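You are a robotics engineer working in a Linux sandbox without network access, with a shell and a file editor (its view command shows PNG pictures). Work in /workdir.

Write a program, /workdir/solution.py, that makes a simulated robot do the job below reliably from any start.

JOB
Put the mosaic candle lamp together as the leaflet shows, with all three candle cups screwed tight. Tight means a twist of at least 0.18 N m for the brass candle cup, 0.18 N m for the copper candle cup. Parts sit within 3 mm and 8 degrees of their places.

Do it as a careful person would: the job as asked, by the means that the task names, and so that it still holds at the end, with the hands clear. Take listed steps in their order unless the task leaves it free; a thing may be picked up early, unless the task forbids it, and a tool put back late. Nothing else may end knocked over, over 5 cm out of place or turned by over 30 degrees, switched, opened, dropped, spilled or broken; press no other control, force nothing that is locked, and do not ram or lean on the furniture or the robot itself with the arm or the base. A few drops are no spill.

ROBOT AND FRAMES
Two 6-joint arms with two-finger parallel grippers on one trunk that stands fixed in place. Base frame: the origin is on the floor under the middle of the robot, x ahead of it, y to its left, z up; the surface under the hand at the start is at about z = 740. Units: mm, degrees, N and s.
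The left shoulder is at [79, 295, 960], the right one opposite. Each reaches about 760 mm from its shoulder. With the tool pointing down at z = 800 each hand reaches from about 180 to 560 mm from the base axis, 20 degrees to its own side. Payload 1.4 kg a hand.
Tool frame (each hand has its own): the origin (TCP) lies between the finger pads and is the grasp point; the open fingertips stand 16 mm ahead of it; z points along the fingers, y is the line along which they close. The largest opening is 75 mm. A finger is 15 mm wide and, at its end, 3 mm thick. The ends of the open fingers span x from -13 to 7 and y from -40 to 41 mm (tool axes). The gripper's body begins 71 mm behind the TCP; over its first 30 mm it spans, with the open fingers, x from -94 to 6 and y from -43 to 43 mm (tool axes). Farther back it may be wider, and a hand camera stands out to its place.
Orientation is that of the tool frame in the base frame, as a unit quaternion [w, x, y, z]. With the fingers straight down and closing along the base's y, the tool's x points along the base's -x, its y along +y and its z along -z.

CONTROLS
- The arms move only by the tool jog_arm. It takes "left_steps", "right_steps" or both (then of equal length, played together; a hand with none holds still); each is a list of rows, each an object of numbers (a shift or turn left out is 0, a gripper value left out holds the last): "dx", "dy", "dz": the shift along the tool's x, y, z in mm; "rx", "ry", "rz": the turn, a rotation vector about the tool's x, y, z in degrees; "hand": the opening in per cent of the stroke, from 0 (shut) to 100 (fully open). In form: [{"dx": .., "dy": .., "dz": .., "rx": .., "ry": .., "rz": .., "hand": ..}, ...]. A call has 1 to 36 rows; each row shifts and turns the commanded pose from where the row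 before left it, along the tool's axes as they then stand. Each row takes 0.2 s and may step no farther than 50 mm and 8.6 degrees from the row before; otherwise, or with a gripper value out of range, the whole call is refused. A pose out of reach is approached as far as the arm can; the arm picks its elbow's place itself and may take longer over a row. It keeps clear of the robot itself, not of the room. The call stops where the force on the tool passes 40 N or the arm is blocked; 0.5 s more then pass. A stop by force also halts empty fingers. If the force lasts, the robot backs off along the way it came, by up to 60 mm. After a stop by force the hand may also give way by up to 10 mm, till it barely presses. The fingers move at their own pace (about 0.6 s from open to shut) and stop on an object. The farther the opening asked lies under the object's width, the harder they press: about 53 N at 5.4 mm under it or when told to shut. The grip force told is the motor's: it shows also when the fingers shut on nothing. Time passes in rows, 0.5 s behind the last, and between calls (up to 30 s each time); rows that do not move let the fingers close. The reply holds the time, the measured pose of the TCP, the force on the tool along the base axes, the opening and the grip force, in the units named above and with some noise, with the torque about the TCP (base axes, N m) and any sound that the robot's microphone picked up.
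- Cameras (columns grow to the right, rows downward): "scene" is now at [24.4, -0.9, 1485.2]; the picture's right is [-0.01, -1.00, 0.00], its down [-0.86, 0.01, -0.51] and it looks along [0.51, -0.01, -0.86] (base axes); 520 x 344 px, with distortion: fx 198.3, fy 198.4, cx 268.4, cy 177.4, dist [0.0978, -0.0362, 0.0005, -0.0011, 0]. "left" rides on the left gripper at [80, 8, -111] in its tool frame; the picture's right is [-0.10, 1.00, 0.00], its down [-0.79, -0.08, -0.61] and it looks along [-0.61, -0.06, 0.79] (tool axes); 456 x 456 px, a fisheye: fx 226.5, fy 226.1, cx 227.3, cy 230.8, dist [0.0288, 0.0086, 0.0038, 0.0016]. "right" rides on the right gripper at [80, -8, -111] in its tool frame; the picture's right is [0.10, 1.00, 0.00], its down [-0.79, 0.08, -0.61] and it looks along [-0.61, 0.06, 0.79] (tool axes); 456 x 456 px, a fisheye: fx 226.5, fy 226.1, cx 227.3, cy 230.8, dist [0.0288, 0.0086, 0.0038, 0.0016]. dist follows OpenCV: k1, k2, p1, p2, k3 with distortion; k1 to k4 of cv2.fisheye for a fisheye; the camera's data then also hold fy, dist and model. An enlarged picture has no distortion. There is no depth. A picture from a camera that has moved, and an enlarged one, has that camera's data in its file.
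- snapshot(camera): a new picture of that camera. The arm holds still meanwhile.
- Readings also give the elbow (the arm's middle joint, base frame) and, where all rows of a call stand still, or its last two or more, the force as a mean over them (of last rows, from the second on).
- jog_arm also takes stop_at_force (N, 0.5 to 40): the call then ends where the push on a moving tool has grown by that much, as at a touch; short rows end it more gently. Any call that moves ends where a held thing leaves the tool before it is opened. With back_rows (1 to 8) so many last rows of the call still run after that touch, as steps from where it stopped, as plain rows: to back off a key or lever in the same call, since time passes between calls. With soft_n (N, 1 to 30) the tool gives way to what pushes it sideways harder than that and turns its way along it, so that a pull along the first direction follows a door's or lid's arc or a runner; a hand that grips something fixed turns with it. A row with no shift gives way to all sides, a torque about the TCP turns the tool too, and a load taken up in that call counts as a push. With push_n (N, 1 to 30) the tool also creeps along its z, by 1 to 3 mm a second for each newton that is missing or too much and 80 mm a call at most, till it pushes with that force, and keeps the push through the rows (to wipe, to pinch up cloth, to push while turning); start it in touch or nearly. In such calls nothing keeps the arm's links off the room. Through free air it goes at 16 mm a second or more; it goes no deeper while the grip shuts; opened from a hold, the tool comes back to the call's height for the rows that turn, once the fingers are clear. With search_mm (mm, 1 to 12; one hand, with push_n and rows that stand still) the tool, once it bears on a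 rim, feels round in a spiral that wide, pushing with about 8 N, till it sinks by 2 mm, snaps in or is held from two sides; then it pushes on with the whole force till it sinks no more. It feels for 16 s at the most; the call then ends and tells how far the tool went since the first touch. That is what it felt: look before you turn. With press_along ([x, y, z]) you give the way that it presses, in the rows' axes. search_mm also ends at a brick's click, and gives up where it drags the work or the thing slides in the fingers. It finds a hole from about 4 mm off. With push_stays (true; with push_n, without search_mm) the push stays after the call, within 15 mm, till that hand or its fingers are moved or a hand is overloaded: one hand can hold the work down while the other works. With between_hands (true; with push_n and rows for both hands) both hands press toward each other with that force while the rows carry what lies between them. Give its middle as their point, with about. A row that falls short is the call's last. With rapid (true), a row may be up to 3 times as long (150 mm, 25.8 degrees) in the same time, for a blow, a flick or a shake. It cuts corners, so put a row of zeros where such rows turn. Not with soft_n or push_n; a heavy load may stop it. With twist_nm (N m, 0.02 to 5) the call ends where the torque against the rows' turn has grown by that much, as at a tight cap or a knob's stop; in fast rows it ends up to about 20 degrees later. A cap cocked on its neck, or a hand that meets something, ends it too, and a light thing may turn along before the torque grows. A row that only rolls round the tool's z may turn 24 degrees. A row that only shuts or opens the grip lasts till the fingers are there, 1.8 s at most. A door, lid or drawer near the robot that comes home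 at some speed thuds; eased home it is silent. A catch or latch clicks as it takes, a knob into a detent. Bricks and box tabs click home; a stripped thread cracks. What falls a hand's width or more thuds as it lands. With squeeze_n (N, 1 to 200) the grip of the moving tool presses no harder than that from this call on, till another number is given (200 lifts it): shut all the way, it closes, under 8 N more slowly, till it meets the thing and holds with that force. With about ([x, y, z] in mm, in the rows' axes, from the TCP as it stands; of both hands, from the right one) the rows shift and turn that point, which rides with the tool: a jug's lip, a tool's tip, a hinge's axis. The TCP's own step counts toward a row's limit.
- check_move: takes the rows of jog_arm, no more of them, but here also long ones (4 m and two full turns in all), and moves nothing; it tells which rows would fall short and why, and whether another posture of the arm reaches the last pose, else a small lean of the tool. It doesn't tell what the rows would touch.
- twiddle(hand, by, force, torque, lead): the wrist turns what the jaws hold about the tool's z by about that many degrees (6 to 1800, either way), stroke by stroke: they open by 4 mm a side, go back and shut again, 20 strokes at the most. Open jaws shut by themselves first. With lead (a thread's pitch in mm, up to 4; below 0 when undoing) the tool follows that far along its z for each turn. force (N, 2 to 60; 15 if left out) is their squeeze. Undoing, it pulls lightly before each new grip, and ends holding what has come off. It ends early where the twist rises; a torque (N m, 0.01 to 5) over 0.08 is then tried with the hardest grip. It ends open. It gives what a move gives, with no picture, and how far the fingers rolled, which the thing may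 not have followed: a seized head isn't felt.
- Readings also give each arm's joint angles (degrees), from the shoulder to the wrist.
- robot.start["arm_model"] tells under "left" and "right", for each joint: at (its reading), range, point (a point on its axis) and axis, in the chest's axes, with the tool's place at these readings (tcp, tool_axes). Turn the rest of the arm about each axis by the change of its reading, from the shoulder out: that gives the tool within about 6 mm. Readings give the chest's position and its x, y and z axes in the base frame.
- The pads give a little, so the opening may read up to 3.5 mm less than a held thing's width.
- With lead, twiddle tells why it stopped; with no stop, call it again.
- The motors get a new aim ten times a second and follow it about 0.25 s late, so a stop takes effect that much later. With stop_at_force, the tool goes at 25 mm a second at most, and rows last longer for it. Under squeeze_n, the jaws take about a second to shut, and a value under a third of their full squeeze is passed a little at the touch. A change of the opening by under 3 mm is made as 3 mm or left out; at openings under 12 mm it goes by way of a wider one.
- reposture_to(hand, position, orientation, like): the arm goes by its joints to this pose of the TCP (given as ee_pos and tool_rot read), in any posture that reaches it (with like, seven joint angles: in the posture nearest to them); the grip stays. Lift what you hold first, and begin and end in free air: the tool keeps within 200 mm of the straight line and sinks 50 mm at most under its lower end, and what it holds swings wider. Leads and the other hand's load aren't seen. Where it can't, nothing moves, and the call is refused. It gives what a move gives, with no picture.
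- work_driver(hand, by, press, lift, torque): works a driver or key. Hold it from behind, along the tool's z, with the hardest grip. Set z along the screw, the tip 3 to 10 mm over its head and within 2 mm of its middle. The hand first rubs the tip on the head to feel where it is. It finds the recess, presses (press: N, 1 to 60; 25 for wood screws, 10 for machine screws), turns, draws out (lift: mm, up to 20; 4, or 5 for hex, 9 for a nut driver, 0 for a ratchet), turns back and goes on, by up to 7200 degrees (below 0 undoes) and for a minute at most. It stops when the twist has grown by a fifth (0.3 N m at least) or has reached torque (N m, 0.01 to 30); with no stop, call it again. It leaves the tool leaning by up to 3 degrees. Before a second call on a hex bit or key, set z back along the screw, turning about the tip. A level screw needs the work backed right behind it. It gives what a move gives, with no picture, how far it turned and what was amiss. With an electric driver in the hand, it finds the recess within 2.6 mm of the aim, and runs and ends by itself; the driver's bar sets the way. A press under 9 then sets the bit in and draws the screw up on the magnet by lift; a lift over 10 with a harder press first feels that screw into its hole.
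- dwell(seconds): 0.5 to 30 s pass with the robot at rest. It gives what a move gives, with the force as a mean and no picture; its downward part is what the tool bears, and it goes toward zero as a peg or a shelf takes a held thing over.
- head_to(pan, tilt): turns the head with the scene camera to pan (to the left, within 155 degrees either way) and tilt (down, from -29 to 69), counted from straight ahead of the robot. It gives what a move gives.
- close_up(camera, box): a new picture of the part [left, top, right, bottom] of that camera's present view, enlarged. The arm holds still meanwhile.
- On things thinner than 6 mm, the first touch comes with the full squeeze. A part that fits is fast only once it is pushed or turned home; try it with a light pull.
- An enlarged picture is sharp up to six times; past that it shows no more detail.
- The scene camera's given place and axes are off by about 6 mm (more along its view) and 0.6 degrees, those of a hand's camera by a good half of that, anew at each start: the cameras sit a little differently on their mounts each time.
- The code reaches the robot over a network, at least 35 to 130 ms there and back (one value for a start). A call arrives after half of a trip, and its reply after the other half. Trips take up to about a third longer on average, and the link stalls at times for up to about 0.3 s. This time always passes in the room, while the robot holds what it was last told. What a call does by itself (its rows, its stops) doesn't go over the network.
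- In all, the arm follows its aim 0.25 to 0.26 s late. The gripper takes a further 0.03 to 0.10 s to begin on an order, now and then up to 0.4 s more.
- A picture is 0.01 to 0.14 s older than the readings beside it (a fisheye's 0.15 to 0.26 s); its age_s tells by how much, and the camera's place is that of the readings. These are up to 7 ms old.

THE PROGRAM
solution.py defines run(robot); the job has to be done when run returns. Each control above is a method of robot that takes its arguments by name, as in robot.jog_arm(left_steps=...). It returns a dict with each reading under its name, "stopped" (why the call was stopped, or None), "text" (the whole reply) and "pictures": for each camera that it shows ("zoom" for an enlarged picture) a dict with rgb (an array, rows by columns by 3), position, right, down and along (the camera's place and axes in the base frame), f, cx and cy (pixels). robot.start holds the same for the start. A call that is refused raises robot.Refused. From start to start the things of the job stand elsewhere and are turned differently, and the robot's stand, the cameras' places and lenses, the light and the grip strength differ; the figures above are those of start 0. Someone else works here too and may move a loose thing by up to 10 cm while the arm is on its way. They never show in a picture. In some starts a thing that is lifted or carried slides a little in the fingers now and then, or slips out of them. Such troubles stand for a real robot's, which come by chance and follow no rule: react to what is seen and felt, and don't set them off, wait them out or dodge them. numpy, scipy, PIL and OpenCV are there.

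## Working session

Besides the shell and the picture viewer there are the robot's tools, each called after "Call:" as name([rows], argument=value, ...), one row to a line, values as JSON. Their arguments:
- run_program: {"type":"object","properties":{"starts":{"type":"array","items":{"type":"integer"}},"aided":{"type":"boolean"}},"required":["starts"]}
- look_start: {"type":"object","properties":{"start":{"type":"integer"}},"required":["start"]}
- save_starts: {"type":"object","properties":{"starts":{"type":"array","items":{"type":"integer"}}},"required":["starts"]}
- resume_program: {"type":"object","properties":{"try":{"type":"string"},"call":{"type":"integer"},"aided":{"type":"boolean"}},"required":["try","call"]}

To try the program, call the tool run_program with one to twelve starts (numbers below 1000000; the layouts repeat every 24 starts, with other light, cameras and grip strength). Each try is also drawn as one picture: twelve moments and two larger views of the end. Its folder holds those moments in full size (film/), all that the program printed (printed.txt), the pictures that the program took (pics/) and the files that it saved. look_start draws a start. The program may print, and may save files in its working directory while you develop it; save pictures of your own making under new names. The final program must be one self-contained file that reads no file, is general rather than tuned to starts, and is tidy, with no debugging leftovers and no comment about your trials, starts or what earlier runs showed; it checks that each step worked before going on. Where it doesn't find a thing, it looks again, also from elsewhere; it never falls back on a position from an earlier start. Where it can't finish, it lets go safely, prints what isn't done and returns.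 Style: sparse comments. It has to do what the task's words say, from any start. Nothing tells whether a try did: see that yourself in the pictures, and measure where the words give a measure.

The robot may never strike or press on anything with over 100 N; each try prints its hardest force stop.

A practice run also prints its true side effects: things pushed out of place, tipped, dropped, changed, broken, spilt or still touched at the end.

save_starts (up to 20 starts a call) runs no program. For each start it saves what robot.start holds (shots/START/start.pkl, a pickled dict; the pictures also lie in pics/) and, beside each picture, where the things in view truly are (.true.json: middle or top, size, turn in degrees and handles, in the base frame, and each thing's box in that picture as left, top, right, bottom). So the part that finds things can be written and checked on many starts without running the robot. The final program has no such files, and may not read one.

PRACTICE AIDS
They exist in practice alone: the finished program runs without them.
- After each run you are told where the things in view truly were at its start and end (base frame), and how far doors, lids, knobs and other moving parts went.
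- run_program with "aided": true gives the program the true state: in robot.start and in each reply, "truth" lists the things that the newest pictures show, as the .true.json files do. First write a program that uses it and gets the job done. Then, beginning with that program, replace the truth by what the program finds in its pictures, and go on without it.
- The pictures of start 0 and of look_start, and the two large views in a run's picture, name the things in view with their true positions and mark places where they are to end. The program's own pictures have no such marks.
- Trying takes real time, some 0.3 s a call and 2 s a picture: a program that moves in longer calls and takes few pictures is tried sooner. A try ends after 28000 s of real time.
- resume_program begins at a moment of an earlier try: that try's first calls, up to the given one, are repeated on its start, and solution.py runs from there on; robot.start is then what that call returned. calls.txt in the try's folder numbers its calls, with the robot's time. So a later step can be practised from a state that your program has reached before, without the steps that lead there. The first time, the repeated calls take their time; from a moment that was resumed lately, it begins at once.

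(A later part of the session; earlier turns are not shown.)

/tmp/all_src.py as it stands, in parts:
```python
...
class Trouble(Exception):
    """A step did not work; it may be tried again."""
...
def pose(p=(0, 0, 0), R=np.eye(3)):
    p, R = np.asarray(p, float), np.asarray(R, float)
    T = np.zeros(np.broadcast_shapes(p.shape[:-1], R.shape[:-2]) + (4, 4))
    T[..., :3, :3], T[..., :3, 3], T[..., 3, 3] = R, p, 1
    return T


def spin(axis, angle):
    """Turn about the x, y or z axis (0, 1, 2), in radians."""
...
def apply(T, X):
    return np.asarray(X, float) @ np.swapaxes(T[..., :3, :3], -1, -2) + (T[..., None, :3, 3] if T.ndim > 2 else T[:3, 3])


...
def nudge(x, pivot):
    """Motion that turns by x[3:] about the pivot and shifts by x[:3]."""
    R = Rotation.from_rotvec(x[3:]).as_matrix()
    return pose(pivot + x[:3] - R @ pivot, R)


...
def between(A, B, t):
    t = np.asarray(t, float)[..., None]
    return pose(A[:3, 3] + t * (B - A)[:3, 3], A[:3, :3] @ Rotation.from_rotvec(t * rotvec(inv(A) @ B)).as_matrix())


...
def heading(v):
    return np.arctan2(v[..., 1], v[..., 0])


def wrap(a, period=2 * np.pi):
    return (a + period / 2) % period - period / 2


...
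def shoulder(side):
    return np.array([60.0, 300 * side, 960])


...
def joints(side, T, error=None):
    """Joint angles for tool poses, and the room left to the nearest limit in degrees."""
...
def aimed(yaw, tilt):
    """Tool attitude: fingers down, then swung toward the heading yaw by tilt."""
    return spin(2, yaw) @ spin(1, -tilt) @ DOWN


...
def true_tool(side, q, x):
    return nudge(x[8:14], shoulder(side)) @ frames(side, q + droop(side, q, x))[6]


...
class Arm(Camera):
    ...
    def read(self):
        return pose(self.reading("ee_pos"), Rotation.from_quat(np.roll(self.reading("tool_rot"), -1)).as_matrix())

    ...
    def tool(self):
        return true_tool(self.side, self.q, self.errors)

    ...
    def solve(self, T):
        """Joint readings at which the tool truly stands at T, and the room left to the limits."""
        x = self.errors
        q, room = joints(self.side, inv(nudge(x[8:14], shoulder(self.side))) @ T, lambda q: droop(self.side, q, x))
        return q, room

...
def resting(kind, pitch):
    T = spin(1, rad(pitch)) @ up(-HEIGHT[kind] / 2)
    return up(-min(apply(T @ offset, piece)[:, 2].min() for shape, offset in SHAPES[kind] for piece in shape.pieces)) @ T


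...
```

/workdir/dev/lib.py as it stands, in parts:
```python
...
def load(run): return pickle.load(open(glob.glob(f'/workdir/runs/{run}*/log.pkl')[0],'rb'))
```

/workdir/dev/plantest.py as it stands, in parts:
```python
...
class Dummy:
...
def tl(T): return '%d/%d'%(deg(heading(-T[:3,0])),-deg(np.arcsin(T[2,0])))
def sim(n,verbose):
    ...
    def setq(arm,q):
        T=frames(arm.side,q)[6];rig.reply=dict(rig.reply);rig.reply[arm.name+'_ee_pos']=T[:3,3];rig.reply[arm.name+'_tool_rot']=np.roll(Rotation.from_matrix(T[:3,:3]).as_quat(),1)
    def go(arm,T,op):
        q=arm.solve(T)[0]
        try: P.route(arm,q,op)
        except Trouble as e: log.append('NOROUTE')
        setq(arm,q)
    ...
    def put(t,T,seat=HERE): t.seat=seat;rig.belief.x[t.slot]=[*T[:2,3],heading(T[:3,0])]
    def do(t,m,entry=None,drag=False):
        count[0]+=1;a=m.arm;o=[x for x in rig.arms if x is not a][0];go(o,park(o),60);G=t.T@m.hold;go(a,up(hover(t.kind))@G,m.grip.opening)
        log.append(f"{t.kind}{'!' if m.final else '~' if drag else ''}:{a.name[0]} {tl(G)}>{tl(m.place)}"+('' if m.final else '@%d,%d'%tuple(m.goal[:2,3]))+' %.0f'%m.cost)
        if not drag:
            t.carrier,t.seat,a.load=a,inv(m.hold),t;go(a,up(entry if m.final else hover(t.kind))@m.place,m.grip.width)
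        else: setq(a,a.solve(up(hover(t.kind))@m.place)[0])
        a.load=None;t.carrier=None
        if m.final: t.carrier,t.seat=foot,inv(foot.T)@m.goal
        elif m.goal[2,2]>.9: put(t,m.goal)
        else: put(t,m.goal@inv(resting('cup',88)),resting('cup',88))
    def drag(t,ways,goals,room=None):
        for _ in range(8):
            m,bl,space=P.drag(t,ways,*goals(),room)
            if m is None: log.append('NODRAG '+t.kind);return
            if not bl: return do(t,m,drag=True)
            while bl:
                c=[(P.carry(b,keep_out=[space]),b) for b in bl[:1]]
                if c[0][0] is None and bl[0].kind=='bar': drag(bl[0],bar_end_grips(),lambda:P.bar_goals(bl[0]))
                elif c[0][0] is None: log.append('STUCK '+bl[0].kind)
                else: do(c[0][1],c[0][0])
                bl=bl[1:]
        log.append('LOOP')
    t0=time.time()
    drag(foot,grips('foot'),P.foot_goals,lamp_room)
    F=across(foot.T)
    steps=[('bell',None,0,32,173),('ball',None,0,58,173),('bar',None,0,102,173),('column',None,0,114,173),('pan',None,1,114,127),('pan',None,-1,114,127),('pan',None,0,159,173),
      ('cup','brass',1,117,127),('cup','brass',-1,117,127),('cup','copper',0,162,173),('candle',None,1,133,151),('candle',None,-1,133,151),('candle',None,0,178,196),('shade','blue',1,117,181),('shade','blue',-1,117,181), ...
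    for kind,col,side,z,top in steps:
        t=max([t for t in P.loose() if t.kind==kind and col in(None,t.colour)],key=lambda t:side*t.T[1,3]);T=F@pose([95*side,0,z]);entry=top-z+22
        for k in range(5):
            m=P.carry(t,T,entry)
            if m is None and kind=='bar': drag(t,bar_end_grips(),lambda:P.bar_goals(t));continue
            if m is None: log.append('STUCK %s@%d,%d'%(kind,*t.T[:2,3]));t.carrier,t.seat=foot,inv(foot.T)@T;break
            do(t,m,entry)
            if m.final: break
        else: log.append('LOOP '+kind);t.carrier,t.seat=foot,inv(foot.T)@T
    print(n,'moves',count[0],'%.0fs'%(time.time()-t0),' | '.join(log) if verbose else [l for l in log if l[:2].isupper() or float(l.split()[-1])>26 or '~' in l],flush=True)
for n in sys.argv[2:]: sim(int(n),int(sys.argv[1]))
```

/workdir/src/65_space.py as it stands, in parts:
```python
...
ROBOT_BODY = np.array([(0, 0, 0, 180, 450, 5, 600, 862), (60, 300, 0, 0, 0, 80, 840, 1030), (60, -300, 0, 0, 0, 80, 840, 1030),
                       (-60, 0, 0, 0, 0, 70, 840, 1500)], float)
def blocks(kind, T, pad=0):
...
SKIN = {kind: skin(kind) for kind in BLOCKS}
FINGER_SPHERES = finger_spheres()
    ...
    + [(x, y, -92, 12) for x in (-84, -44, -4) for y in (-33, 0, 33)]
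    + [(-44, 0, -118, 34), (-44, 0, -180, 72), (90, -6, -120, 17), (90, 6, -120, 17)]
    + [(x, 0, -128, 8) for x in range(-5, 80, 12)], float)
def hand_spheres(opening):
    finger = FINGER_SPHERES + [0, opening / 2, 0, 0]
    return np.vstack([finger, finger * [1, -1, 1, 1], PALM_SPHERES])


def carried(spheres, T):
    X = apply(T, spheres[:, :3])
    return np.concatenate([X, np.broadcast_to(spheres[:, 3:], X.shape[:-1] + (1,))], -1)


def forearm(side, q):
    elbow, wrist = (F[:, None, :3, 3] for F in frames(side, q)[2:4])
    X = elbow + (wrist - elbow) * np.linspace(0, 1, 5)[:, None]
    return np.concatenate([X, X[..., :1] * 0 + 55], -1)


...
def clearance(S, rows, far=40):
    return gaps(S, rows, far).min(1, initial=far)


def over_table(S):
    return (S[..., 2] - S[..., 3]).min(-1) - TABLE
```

```bash
cd /workdir; sed -i 's/(90, -6, -120, 17), (90, 6, -120, 17)/(86, -6, -120, 14.5), (86, 6, -120, 14.5)/' src/65_space.py
cat > src/70_plan.py <<'E'


# ---------------------------------------------------------------- choosing grips and places

NEVER = 1e3
TURNS = spin(2, rad(np.arange(0, 360, 10.0)))
# The leaflet's steps: part, colour, side of the lamp, height of its seat, height of what it has to pass over.
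STEPS = [("bell", "brass", 0, 32, 173), ("ball", "painted", 0, 58, 173), ("bar", "brass", 0, 102, 173), ("column", "brass", 0, 114, 173),
         ("pan", "brass", 1, 114, 127), ("pan", "brass", -1, 114, 127), ("pan", "brass", 0, 159, 173),
         ("cup", "brass", 1, 117, 127), ("cup", "brass", -1, 117, 127), ("cup", "copper", 0, 162, 173),
         ("candle", "white", 1, 133, 151), ("candle", "white", -1, 133, 151), ("candle", "white", 0, 178, 196),
         ("shade", "blue", 1, 117, 181), ("shade", "blue", -1, 117, 181), ("shade", "red", 0, 162, 226)]
# Per kind: height on the part, the point along the finger that meets it, and the width there.
HOLDS = {
    "foot": [(90, 0, 8), (104, 0, 8)],
    "bell": [(5, 11, 43)],
    "ball": [(22, 0, 50), (24, 10, 50)],
    "bar": [(6, 11, 32)],
    "column": [(22, 0, 28), (40, 9, 28)],
    "pan": [(7, 11, 59.5)],
    "cup": [(22, 8, 27)],
    "candle": [(32, 9, 18), (35, 12, 18)],
    "shade": [(39, 0, 60), (76, 9, 45)],
}
# Tilts of the hand with which a part may go onto the lamp: least, best, most.
FITTING_TILT = {"bell": (-30, -22, -15), "ball": (-30, -20, -10), "bar": (-15, -5, 0), "column": (-10, 5, 30), "pan": (-15, 0, 35),
                "candle": (-15, 0, 42), "shade": (-10, 10, 60)}


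class Grip:
    """A way of holding a part: T is the tool's pose in the part's frame."""

    def __init__(self, T, width, cost=0.0, fitting=NEVER):
        self.T, self.width, self.cost, self.fitting = T, width, cost, fitting
        self.opening = min(width + 14, STROKE)


class Move:
    """One carrying of a part: hold is the tool's pose on the part, place the tool's pose at the end,
    goal the part's."""

    def __init__(self, cost, arm, grip, hold, place, goal, final=False):
        self.cost, self.arm, self.grip, self.hold, self.place, self.goal, self.final = cost, arm, grip, hold, place, goal, final


def pinch(height, tilt, depth, middle=1):
    return up(height) @ aimed(0, rad(tilt)) @ pose([-middle, 0, -depth])


def off_floor(T, floor=2):
    return up(max(0, floor - (apply(T, FINGER_SPHERES[:, :3])[:, 2] - FINGER_SPHERES[:, 3]).min())) @ T


def grips(kind):
    out = [Grip(pinch(27, 0, 0, 0), 28, 0, 0)] if kind == "cup" else []
    low, best, high = FITTING_TILT.get(kind, (0, 0, -1))
    for k, (height, depth, width) in enumerate(HOLDS[kind]):
        for tilt in {best, -30, -15, 0, 15, 30, 42, 50, 56, 61, 66, 72}:
            fitting = abs(tilt - best) / 25 if k == 0 and low <= tilt <= high else NEVER
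            out.append(Grip(off_floor(pinch(height, tilt, depth)), width, k + abs(tilt) / 100, fitting))
    return out


def lying_grips(kind):
    height, _, width = HOLDS[kind][0]
    depth, length = 12 if kind == "candle" else 8, HEIGHT[kind]
    out = [Grip(pinch(height, way * tilt, depth), width, abs(tilt - 90) / 200) for tilt in (140, 125, 110, 90, 70, 55, 48, 44, 40) for way in (1, -1)]
    out += [Grip(pinch(length / 2 + way * (length / 2 - 8), 90 - way * tilt, 11), width, 2) for tilt in (45, 52, 56) for way in (1, -1)]
    if kind == "cup":
        ends = up(length / 2) @ spin(1, -np.pi / 2)
        out += [Grip(ends @ spin(2, turn) @ pinch(0, tilt, depth), length, 1.5) for tilt in (0, 25, 45, 54) for turn in rad([-90, 90])]
    return out


def towing_grips():
    """Grips on the bar's +x end: by the disc, or else by the stud."""
    end = pose([ARM_REACH, 0, 0])
    return [Grip(end @ spin(2, rad(turn + flip)) @ off_floor(pinch(6, tilt, 11)), 32, abs(turn) / 60)
            for turn in (-30, -15, 0, 15, 30) for flip in (0, 180) for tilt in (15, 30, 42, 50)] + [
        Grip(end @ turn @ off_floor(pinch(19, tilt, 11), 14), 8, 2) for turn in TURNS[::2] for tilt in (30, 42, 50, 56)]


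def likenesses(kind, T):
    """Poses that a part at T may be taken to have, and what each costs."""
    if kind == "bar":
        return T @ TURNS[::18], np.zeros(2)
    if abs(T[2, 2]) > .9:
        return T @ TURNS, np.abs(wrap(np.arange(0, 360, 10), 90)) / 30 * (kind == "foot")
    level = T @ spin(2, heading(T[2, :2])) @ TURNS[::18]
    middle = apply(T, [0, 0, HEIGHT[kind] / 2])
    askew = np.array([0, -20, 20, -35, 35])
    return np.vstack([nudge(np.r_[np.zeros(5), rad(a)], middle) @ level for a in askew]), np.repeat(np.abs(askew) / 4, 2)


def effort(arm, tools, opening, rows, lifts, care=1):
    """Cost of having the tool at each of these poses and at these heights above them."""
    cost, hand = np.full(len(tools), NEVER), hand_spheres(opening)
    poses = up(np.array(lifts, float))[:, None] @ tools
    ok = np.flatnonzero(joints(arm.side, poses)[1].min(0) > -12)
    ok = ok[over_table(carried(hand, tools[ok])) > 1] if len(ok) else ok
    if len(ok):
        q, room = arm.solve(poses[:, ok])
        room = room.min(0)
        ok, q, room = ok[room > 0], q[:, room > 0], room[room > 0]
    if len(ok):
        S = np.concatenate([carried(hand, poses[:, ok].reshape(-1, 4, 4)), forearm(arm.side, q.reshape(-1, 6))], 1)
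        clear = clearance(S, rows, 16).reshape(len(lifts), -1).min(0)
        cost[ok] = np.where(clear > 0, care * 25 / (np.minimum(room, 30) + 3) + 12 / (clear.clip(0) + 2), NEVER)
    return cost


def lifts_for(kind):
    return np.linspace(0, 118 if kind == "foot" else 100, 4)


def across(T):
    """The foot's pose, counted so that its x is the one of its four directions that runs most nearly left."""
    return T @ spin(2, np.pi / 2 + wrap(heading(T[:3, 0]), np.pi / 2) - heading(T[:3, 0]))


def lamp_room(T):
    """The floor space that the finished lamp takes."""
    return np.array([(*T[:2, 3], heading(across(T)[:3, 0]), a, 0, r, TABLE, 1000) for a, r in ((0, 76), (ARM_REACH, 36))])


def lamp_blocks(T):
    return np.vstack([blocks("foot", T, 5)] + [blocks(kind, across(T) @ pose([side * ARM_REACH, 0, z]), 5) for kind, _, side, z, _ in STEPS])


def awkwardness(T):
    return ((T[0, 3] - 288) / 25) ** 2 + (T[1, 3] / 40) ** 2 + (deg(wrap(heading(T[:3, 0]), np.pi / 2)) / 22) ** 2


def hand_space(tools):
    """Blocks round a hand at these poses, to keep other things out of."""
    return np.array([(*apply(T, X)[:2], 0, 0, 0, r, TABLE, 1000) for T in tools for X, r in (([0, 0, 0], 35), ([-44, 0, -90], 65), ([86, 0, -120], 25))])


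class Planner:
    """Knows what is where, and finds ways through it."""

    def __init__(self, rig):
        self.rig, self.things, self.walls, self.foot, self.site = rig, [], [], None, None

    def loose(self):
        return [thing for thing in self.things if thing.carrier is None and thing is not self.foot]

    def lamp(self):
        return [thing for thing in self.things if thing is self.foot or isinstance(thing.carrier, Thing)]

    def rows(self, skip=(), close=()):
        rows = [ROBOT_BODY] + [[(*T[:2, 3], heading(T[:3, 0]), *shape.high[:2], 12, TABLE, TABLE + shape.high[2])] for shape, T in self.walls]
        rows += [blocks(thing.kind, thing.T, 1 if thing in close else 5) for thing in self.things
                 if thing not in skip and not isinstance(thing.carrier, Arm)]
        return np.vstack(rows)

    def touched(self, S, things):
        return [thing for thing in things if clearance(S, blocks(thing.kind, thing.T, 5), 10).min() < 4]

    def ways(self, thing):
        return grips(thing.kind) + ([] if thing.T[2, 2] > .9 else lying_grips(thing.kind))

    def holds(self, kind, T, ways, rows, wanted=True, entry=None):
        """Per arm and grip, the cost of holding a part at T and the best tool pose for it."""
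        rows = np.vstack([rows, blocks(kind, T, 1)])
        lifts = np.linspace(0, entry, 5) if entry else lifts_for(kind)
        poses, extra = likenesses(kind, T)
        costs, tools = np.full((2, len(ways)), NEVER), np.zeros((2, len(ways), 4, 4))
        for a, g in np.argwhere(np.broadcast_to(wanted, costs.shape)):
            cost = effort(self.rig.arms[a], poses @ ways[g].T, ways[g].opening, rows, lifts, 2 if entry else 1) + extra
            costs[a, g], tools[a, g] = cost.min(), poses[cost.argmin()] @ ways[g].T
        return costs, tools

    def spots(self, thing, keep_out):
        """Free places for a part, well within reach and spread out."""
        turns = TURNS[:18:3] if thing.kind == "bar" else TURNS[:1]
        grid = np.stack(np.meshgrid(np.arange(240, 570, 20), np.arange(-460, 470, 20), TABLE), -1).reshape(-1, 3)
        poses = (pose(grid)[:, None] @ turns).reshape(-1, 4, 4)
        room = clearance(carried(SKIN[thing.kind], poses), np.vstack([self.rows([thing]), lamp_room(self.site), *keep_out]), 60)
        away = norm(np.abs(poses[:, :2, 3]) - [340, 230], axis=1)
        out = []
        for k in np.argsort(away / 5 - room):
            if room[k] > 14 and all(norm(poses[k, :2, 3] - T[:2, 3]) > 65 for T in out):
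                out.append(poses[k])
        out = out[:26]
        if thing.T[2, 2] < .9 and len(PITCHES[thing.kind]) > 1 and thing.kind != "pan":
            lying = resting(thing.kind, min(PITCHES[thing.kind], key=lambda pitch: abs(pitch - 90)))
            out += [T @ spin(2, heading(shoulder(np.sign(T[1, 3])) - T[:3, 3]) + turn) @ lying for T in out[:6] for turn in rad([-50, 0, 50])]
        return out

    def carry(self, thing, target=None, entry=None, keep_out=()):
        """The next move that brings a part to the target on the lamp, maybe by way of the table.
        Without a target the part is only got out of the way."""
        kind, ways, rows, moves = thing.kind, self.ways(thing), self.rows([thing]), []
        toll, last = np.array([(grip.cost + 4, grip.fitting) for grip in ways]).T
        here, picks = self.holds(kind, thing.T, ways, rows)

        def offer(costs, places, goal, final=False):
            a, g = np.unravel_index(costs.argmin(), costs.shape)
            moves.append(Move(costs[a, g], self.rig.arms[a], ways[g], inv(thing.T) @ picks[a, g], places[a, g], goal, final))

        if target is None:
            rows = np.vstack([rows, lamp_blocks(self.site)])
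        else:
            fits, places = self.holds(kind, target, ways, self.rows([thing], self.lamp()), last < NEVER, entry)
            last = last + fits
            offer(here + toll + last, places, target, True)
        spots = [] if here.min() >= NEVER or moves and moves[0].cost < last.min() + 13 else self.spots(thing, keep_out)
        if spots:
            wanted = ((here < NEVER) | (last < NEVER)).any(0) | (thing.T[2, 2] < .9)
            there, places = map(np.array, zip(*[self.holds(kind, T, ways, rows, wanted) for T in spots]))
            finish = (there + toll + last).min((1, 2)) + [NEVER * (T[2, 2] < .9) for T in spots]
            legs = (there[:, None] + there + toll).min((2, 3))
            for _ in range(2):
                finish = np.minimum(finish, (legs + finish).min(1))
            for k, T in enumerate(spots):
                offer(here + there[k] + toll + finish[k], places[k], T)
        best = min(moves, key=lambda move: move.cost, default=None)
        return best if best and best.cost < NEVER else None

    def crowding(self, thing):
        """The fewest neighbours that keep the hands from a part, and the space that has to be cleared."""
        others, ways = [other for other in self.loose() if other is not thing], self.ways(thing)
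        costs, tools = self.holds(thing.kind, thing.T, ways, self.rows(self.loose()))
        options = []
        for a, g in np.argwhere(costs < NEVER):
            found = self.touched(carried(hand_spheres(ways[g].opening), up(lifts_for(thing.kind)) @ tools[a, g]), others)
            options.append((costs[a, g] + 4 * len(found), found, hand_space([tools[a, g]])))
        return min(options, key=lambda option: option[0], default=(0, [], None))[1:]

    def trapped(self):
        """Parts that could not be reached any more once the lamp stands."""
        rows = np.vstack([self.rows(self.things), lamp_blocks(self.site)])
        return [thing for thing in self.loose() if norm((thing.T - self.site)[:2, 3]) < 240 and thing.kind != "bar"
                and self.holds(thing.kind, thing.T, self.ways(thing), rows)[0].min() > 6]

    def drag(self, thing, ways, paths, costs):
        """The best way to slide a part along one of the paths, the things in its way, and the space it needs."""
        kind, loose, lifts = thing.kind, [other for other in self.loose() if other is not thing], lifts_for(thing.kind)
        fixed, start = self.rows([thing, *loose]), paths[0][0]
        poses, extra = likenesses(kind, start) if kind == "foot" else (start[None], 0)
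        starts = []
        for arm, grip in itertools.product(self.rig.arms, ways):
            cost = effort(arm, poses @ grip.T, grip.opening, np.vstack([fixed, blocks(kind, start)]), lifts) + extra + grip.cost
            starts += [(cost[k], arm, grip, inv(start) @ poses[k] @ grip.T) for k in np.argsort(cost)[:3] if cost[k] < NEVER]
        starts = sorted(starts, key=lambda each: each[0])[:14]
        spaces = [np.vstack([blocks(kind, T)[0] + [0, 0, 0, 0, 0, 9 * (kind == "bar"), 0, 0] for T in path]
                            + ([lamp_room(path[-1])] if kind == "foot" else [])) for path in paths]
        skins = [carried(SKIN[other.kind], other.T[None]) for other in loose]
        blockers = [{other for other, S in zip(loose, skins) if clearance(S, space, 30)[0] < 16} for space in spaces]
        best = (NEVER, None, [], None)
        for k in np.argsort([cost + 4 * len(found) for cost, found in zip(costs, blockers)]) if starts else ():
            if costs[k] + 4 * len(blockers[k]) + starts[0][0] + 2 > best[0]:
                break
            clear = clearance(carried(SKIN[kind], paths[k]), fixed)
            for cost, arm, grip, hold in starts if clear.min() >= min(5, clear[0]) else ():
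                tools = paths[k] @ hold
                cost += costs[k] + effort(arm, tools[-1:], grip.opening, fixed, lifts)[0]
                if cost < best[0] and effort(arm, tools[1:-1:2], grip.width, fixed, [0]).max() < NEVER:
                    S = carried(hand_spheres(grip.opening), np.vstack([tools, up(lifts) @ tools[0], up(lifts) @ tools[-1]]))
                    found = blockers[k] | set(self.touched(S, loose))
                    if cost + 4 * len(found) < best[0]:
                        move = Move(cost, arm, grip, inv(thing.T) @ tools[0], tools[1:], paths[k][-1] @ inv(start) @ thing.T)
                        best = (cost + 4 * len(found), move, [other for other in loose if other in found], np.vstack([spaces[k], hand_space(tools)]))
        return best

    def drag_foot(self):
        """Plans to slide the foot to where both arms can work on the lamp from above."""
        T = self.foot.T
        goals = [pose([x, y, TABLE]) @ spin(2, heading(T[:3, 0]) + rad(turn))
                 for x in (270, 290, 310, 330) for y in range(-60, 61, 30) for turn in range(-45, 46, 15)]
        paths = [between(T, goal, np.linspace(0, 1, 12)) for goal in goals]
        return self.drag(self.foot, grips("foot"), paths, [awkwardness(goal) for goal in goals])[1:]

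    def drag_bar(self, bar):
        """Plans to tow the bar by one end to where a hand can get at its middle."""
        ways, plans = grips("bar"), []
        holds = np.array([turn @ grip.T for grip in ways for turn in TURNS[::18]])
        tolls = np.repeat([5 * (grip.fitting >= NEVER) + grip.cost for grip in ways], 2)
        for start in bar.T @ TURNS[::18]:
            paths, costs = [], []
            for angle, length in itertools.product(rad(np.arange(-105, 106, 15)), range(60, 330, 40)):
                pulled = np.linspace(0, length, 12)
                turned = angle - 2 * np.arctan(np.tan(angle / 2) * np.exp(-pulled / TRAIL))
                path = start @ pose(np.outer(pulled, [np.cos(angle), np.sin(angle), 0]) + EX * ARM_REACH) @ spin(2, turned) @ pose(-EX * ARM_REACH)
                tools = up(np.array([[0], [100]])) @ path[-1] @ holds
                room = np.max([joints(arm.side, tools)[1].min(0) for arm in self.rig.arms], 0)
                cost = np.where(room > 8, 25 / room.clip(8, 30) + tolls, NEVER).min()
                if cost < NEVER and clearance(carried(SKIN["bar"], path[-1:]), lamp_room(self.site))[0] > 15:
                    paths.append(path)
                    costs.append(cost + length / 100)
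            plans += [self.drag(bar, towing_grips(), paths, costs)] if paths else []
        return min(plans, key=lambda plan: plan[0], default=(0, None, [], None))[1:]

    def route(self, arm, goal, opening):
        """Joint angles through which the arm gets to the goal, well over everything on the table."""
        rows = np.vstack([self.rows(), [(500, 0, 0, 900, 900, 0, TABLE, TABLE + (80 if self.things else 175))]])
        spheres = hand_spheres(opening)
        if arm.load:
            spheres = np.vstack([spheres, carried(SKIN[arm.load.kind], arm.load.seat)])

        def clear(a, b):
            q = np.linspace(a, b, int(deg(np.abs(b - a).max()) / 2.5) + 2)
            tools = true_tool(arm.side, q, arm.errors)
            return clearance(np.concatenate([carried(spheres, tools), forearm(arm.side, q)], 1), rows, 16).min()

        shifts = sorted([rad([0, -back, back * fold, 0, 0, 0]) for back in (5, 10, 17, 25, 35, 50) for fold in (0, .6, 1.2)], key=norm)
        ends = []
        for q in (arm.q, goal):
            least = min(clear(q, q) - 1.5, 12)
            ends.append([(0, q, least)] + [(norm(d), q + d, 12) for d in shifts if (q + d > Q_LOW).all() and clear(q, q + d) >= least])
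        for (_, a, least_a), (_, b, least_b) in sorted(itertools.product(*ends), key=lambda pair: pair[0][0] + pair[1][0]):
            if clear(a, b) >= max(min(least_a, least_b), 6):
                return [a, b, goal]
        raise Trouble(f"no free way for the {arm.name} arm")
E
sed -i 's/^NEVER = 1e3$/NEVER = 1e3\nTRAIL = 150.0  # a towed bar swings about a point this far behind the hand/' src/70_plan.py
python3 - <<'E'
s=open('/workdir/dev/plantest.py').read()
a=s.index("    def do(t,m");
s=s[:a]+'''    def do(t,m,entry=None,drag=False):
        count[0]+=1;a=m.arm;o=[x for x in rig.arms if x is not a][0];go(o,park(o),60);G=t.T@m.hold;h=lifts_for(t.kind)[-1];go(a,up(h)@G,m.grip.opening);E=m.place[-1] if drag else m.place
        log.append(f"{t.kind}{'!' if m.final else '~' if drag else ''}:{a.name[0]} {tl(G)}>{tl(E)}"+('' if m.final else '@%d,%d'%tuple(m.goal[:2,3]))+' w%d %.0f'%(m.grip.width,m.cost))
        if not drag:
            t.carrier,t.seat,a.load=a,inv(m.hold),t;go(a,up(entry if m.final else h)@m.place,m.grip.width)
        else: setq(a,a.solve(up(h)@E)[0])
        a.load=None;t.carrier=None
        if m.final: t.carrier,t.seat=foot,inv(foot.T)@m.goal
        elif m.goal[2,2]>.9: put(t,m.goal)
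        else: put(t,m.goal@inv(resting('cup',88)),resting('cup',88))
    def drag(t,planner):
        for _ in range(8):
            m,bl,space=planner()
            if m is None: log.append('NODRAG '+t.kind);return
            if t is foot: P.site=m.goal;bl=bl+[x for x in P.trapped() if x not in bl]
            if not bl: return do(t,m,drag=True)
            for b in bl: step(b,keep_out=[space])
        log.append('LOOP')
    def step(t,T=None,entry=None,keep_out=(),depth=0):
        for k in range(6):
            m=P.carry(t,T,entry,keep_out)
            if m:
                do(t,m,entry)
                if m.final or T is None: return True
                continue
            bl,space=P.crowding(t)
            if bl and depth<3:
                log.append('crowd:%d 0'%len(bl))
                for b in bl: step(b,keep_out=[*keep_out,space],depth=depth+1)
            elif t.kind=='bar': drag(t,lambda:P.drag_bar(t))
            else: break
        log.append('STUCK %s@%d,%d'%(t.kind,*t.T[:2,3]))
    t0=time.time();P.site=foot.T
    drag(foot,P.drag_foot)
    F=across(foot.T)
    for kind,col,side,z,top in STEPS:
        t=max([t for t in P.loose() if t.kind==kind and col==t.colour],key=lambda t:side*t.T[1,3]);T=F@pose([95*side,0,z])
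        if not step(t,T,top-z+22): t.carrier,t.seat=foot,inv(foot.T)@T
    print(n,'moves',count[0],'%.0fs'%(time.time()-t0),' | '.join(log) if verbose else [l for l in log if l[:2].isupper() or float(l.split()[-1])>36 or '~' in l or 'crowd' in l],flush=True)
for n in sys.argv[2:]: sim(int(n),int(sys.argv[1]))
'''
s=s.replace("log.append('NOROUTE')","log.append('NOROUTE %s %s>%s %s'%(arm.name,arm.tool[:3,3].round(),T[:3,3].round(),arm.load))")
open('/workdir/dev/plantest.py','w').write(s)
E
cd dev; (python3 plantest.py 0 0 1 2 3 4 & python3 plantest.py 0 5 6 7 8 9; wait)
```

```text
5 moves 27 50s ['foot~:r 49/56>95/56@290,30 w8 5', 'bar~:l 50/50>84/50@581,328 w32 8', 'cup:r 76/0>-62/0@415,-112 w34 42', 'NOROUTE left [335. 249. 860.]>[241. 226. 867.] copper cup']
0 moves 28 58s ['foot~:r 67/56>67/56@270,30 w8 7', 'bar~:l 61/50>101/50@539,488 w32 9', 'crowd:1 0', 'cup:r 51/44>-68/44@276,-300 w34 54', 'cup:r 18/44>-68/44@276,-300 w34 64']
6 moves 25 42s ['foot~:l -89/56>-89/56@289,0 w8 4', 'NOROUTE right [ 261. -374.  867.]>[ 260. -380.  867.] None', 'crowd:1 0']
1 moves 27 50s ['foot~:r 39/61>83/61@290,0 w8 4']
7 moves 25 41s ['foot~:l -7/50>-52/50@310,0 w8 9', 'bar~:l 64/50>84/50@607,309 w32 7']
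2 moves 24 32s ['foot~:l -90/50>-105/50@289,60 w8 7', 'bar~:r 0/50>0/50@661,-17 w32 11', 'crowd:1 0', 'STUCK cup@747,-113']
3 moves 22 34s ['foot~:l -66/42>-96/42@290,0 w8 4', 'cup:l -19/53>-40/53@391,292 w34 38']
8 moves 31 68s ['foot~:r 54/72>84/72@269,0 w8 7', 'bar~:l -64/50>-86/50@615,308 w32 9', 'NOROUTE right [ 296. -249.  860.]>[ 261. -186.  867.] brass cup', 'crowd:1 0']
4 moves 29 56s ['foot~:l -83/50>-98/50@289,0 w8 4', 'bar~:l 21/56>38/56@681,65 w8 15', 'bar~:l -41/50>-28/50@491,295 w8 11', 'crowd:1 0', 'NOROUTE left [381. 320. 879.]>[229. 141. 859.] None', 'cup:l 9/44>-99/44@476,216 w34 40', 'NOROUTE right [ 261. -374.  867.]>[ 260. -380.  867.] None', 'cup:r 31/52>110/52@405,164 w27 41']
9 moves 25 38s ['foot~:l -92/50>-92/50@290,0 w8 4']
```

```bash
cd /workdir; python3 - <<'E'
s=open('src/70_plan.py').read()
s=s.replace("for T in out[:6] for turn in rad([-50, 0, 50])]","for T in out[:5] for turn in TURNS_LYING]")
s=s.replace("# The leaflet's steps","TURNS_LYING = rad([-110, -50, 0, 50, 110, 180])\n# The leaflet's steps")
a=s.index("        shifts = sorted(")
s=s[:a]+'''        folds = [rad([0, -back, back * fold, 0, 0, 0]) for back in (5, 10, 17, 25, 35, 50) for fold in (0, .6, 1.2)]
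        ends = []
        for q in (arm.q, goal):
            raised, room = arm.solve(pose([[out, 0, z] for z in (0, 30, 70) for out in (0, 40)][1:]) @ true_tool(arm.side, q, arm.errors))
            least = min(clear(q, q) - 1.5, 12)
            vias = [via for via in (*(q + folds), *raised[room > 0]) if (via > Q_LOW).all() and clear(q, via) >= least]
            ends.append([(0, q, least)] + [(norm(via - q), via, 12) for via in vias])
        pairs = sorted(itertools.product(*ends), key=lambda pair: pair[0][0] + pair[1][0])
        for floor in (6, 0):
            for (_, a, least_a), (_, b, least_b) in pairs:
                if clear(a, b) >= max(min(least_a, least_b), floor):
                    return [a, b, goal]
        raise Trouble(f"no free way for the {arm.name} arm")
'''
open('src/70_plan.py','w').write(s)
E
cd dev; (python3 plantest.py 0 2 4 & python3 plantest.py 0 5 6 8; wait)
```

```text
2 moves 24 38s ['foot~:l -90/50>-105/50@289,60 w8 7', 'bar~:r 0/50>0/50@661,-17 w32 11', 'crowd:1 0', 'STUCK cup@747,-113']
5 moves 26 47s ['foot~:r 49/56>95/56@290,30 w8 5', 'bar~:l 50/50>84/50@581,328 w32 8']
6 moves 25 49s ['foot~:l -89/56>-89/56@289,0 w8 4', 'crowd:1 0']
4 moves 29 64s ['foot~:l -83/50>-98/50@289,0 w8 4', 'bar~:l 21/56>38/56@681,65 w8 15', 'bar~:l -41/50>-28/50@491,295 w8 11', 'crowd:1 0']
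8 moves 31 71s ['foot~:r 54/72>84/72@269,0 w8 7', 'bar~:l -64/50>-86/50@615,308 w32 9', 'crowd:1 0']
```

```bash
cd /workdir/dev; python3 - <<'E'
src=open('plantest.py').read().replace("        log.append('STUCK %s","        dbg(P,t);log.append('STUCK %s").replace("for n in sys.argv[2:]","""def dbg(P,t):
    ways=P.ways(t);print([(str(x),x.T[:2,3].round()) for x in P.loose()],t.middle)
    for rows in (P.rows([t]),P.rows(P.loose()),ROBOT_BODY):
        c,T=P.holds(t.kind,t.T,ways,rows);print([(a,g,round(c[a,g]),tl(T[a,g]),ways[g].width) for a,g in np.argwhere(c<NEVER).tolist()])
for n in sys.argv[2:]""")
import sys;sys.argv=['','1','2'];exec(src)
E
```

```text
[('red shade', array([ 420., -240.])), ('white candle', array([333., -58.])), ('white candle', array([ 600., -308.])), ('blue shade', array([ 540., -201.])), ('blue shade', array([ 343., -159.])), ('white candle', array([ 476., -343.])), ('brass cup', array([ 260., -460.])), ('copper cup', array([ 528., -259.])), ('brass cup', array([ 747., -114.]))] [ 733.99 -124.27  753.4 ]
[]
[]
[]
2 moves 24 37s pan:r 139/0>-90/0@320,-280 w59 15 | cup:r 15/44>80/-43@260,-460 w27 16 | foot~:l -90/50>-105/50@289,60 w8 7 | bell!:l -99/-21>65/-21 w43 10 | ball!:l 69/-19>65/-19 w50 10 | bar~:r 0/50>0/50@661,-17 w32 11 | crowd:1 0 | shade:r 0/42>-19/42@420,-240 w60 15 | bar:r 15/50>90/50@440,120 w32 21 | bar!:l -90/0>-105/0 w32 12 | column:l -9/56>20/56@500,320 w28 19 | column!:l 50/15>-84/15 w28 10 | pan!:l 110/0>65/0 w59 9 | pan!:r -90/0>-45/0 w59 10 | pan!:l -9/15>-24/15 w59 10 | STUCK cup@747,-113 | cup!:r -80/0>-45/0 w28 12 | cup:r 73/24>16/24@335,-303 w34 34 | cup:r -74/-33>100/55@400,220 w27 22 | cup!:l 70/0>-154/0 w28 13 | candle!:l 29/0>75/0 w18 11 | candle!:r -59/15>44/15 w18 10 | candle!:r -39/30>44/30 w18 11 | shade!:l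 -90/30>-74/30 w60 10 | shade!:r 9/15>55/15 w60 10 | shade!:r -59/30>55/30 w60 10
```

```bash
cd /workdir; python3 - <<'E'
s=open('src/70_plan.py').read()
s=s.replace('''    def __init__(self, T, width, cost=0.0, fitting=NEVER):
        self.T, self.width, self.cost, self.fitting = T, width, cost, fitting
        self.opening = min(width + 14, STROKE)''','''    def __init__(self, T, width, cost=0.0, fitting=NEVER, spare=14):
        self.T, self.width, self.cost, self.fitting = T, width, cost, fitting
        self.opening = min(width + spare, STROKE)''')
s=s.replace("90 - way * tilt, 11), width, 2) for","90 - way * tilt, 11), width, 2, spare=26) for")
s=s.replace("width, abs(tilt - 90) / 200) for tilt in (140, 125, 110, 90, 70, 55, 48, 44, 40) for way in (1, -1)]","width, abs(tilt - 90) / 200, spare=20)\n           for tilt in (140, 125, 110, 90, 70, 55, 48, 44, 40) for way in (1, -1)]")
open('src/70_plan.py','w').write(s)
E
cd dev; python3 plantest.py 1 2 & python3 plantest.py 1 0; wait
```

```text
2 moves 24 35s pan:r 139/0>-90/0@320,-280 w59 15 | cup:r 15/44>70/-43@260,-460 w27 15 | foot~:l -90/50>-105/50@289,60 w8 7 | bell!:l -99/-21>65/-21 w43 10 | ball!:l 69/-19>65/-19 w50 10 | bar~:r 0/50>0/50@661,-17 w32 11 | crowd:1 0 | shade:r 0/42>-19/42@420,-240 w60 15 | bar:r 15/50>90/50@440,120 w32 21 | bar!:l -90/0>-105/0 w32 12 | column:l -9/56>20/56@500,320 w28 19 | column!:l 50/15>-84/15 w28 10 | pan!:l 110/0>65/0 w59 9 | pan!:r -90/0>-45/0 w59 10 | pan!:l -9/15>-24/15 w59 10 | STUCK cup@747,-113 | cup!:r -80/0>-45/0 w28 12 | cup:r 73/24>16/24@335,-303 w34 33 | cup:r -74/-33>100/55@400,220 w27 22 | cup!:l 70/0>-154/0 w28 13 | candle!:l 29/0>75/0 w18 11 | candle!:r -59/15>44/15 w18 10 | candle!:r -39/30>44/30 w18 11 | shade!:l -90/30>-74/30 w60 10 | shade!:r 9/15>55/15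 w60 10 | shade!:r -59/30>55/30 w60 10
0 moves 25 43s bell:l -89/0>0/0@380,320 w43 15 | foot~:r 67/56>67/56@270,30 w8 7 | bell!:l 90/-21>57/-21 w43 10 | ball!:l 90/-19>57/-19 w50 10 | bar~:l 61/50>101/50@539,488 w32 9 | bar!:l 131/-14>67/-14 w32 13 | column!:r 39/15>57/15 w28 10 | pan!:l 90/0>-132/0 w59 9 | pan!:l 50/0>37/0 w59 10 | pan!:l 0/15>-52/15 w59 10 | crowd:1 0 | shade:r 39/30>90/30@340,-220 w60 15 | cup:r 51/44>66/44@263,281 w34 42 | cup:l -5/-33>90/55@400,440 w27 21 | cup!:l -59/0>-132/0 w28 12 | cup:r 37/44>-130/-43@340,-420 w27 32 | cup!:r 29/0>-42/0 w28 12 | cup:r -14/2>-70/2@254,-284 w27 29 | cup:r -70/-32>70/55@460,240 w27 21 | cup!:l -100/0>57/0 w28 13 | candle!:l -20/15>-32/15 w18 10 | candle!:r -79/15>27/15 w18 10 | candle!:r 79/30>37/30 w18 11 | shade!:r 90/30>77/30 w60 10 | shade!:r 20/50>97/50 w60 11 | shade!:r 80/30>57/30 w60 10
```

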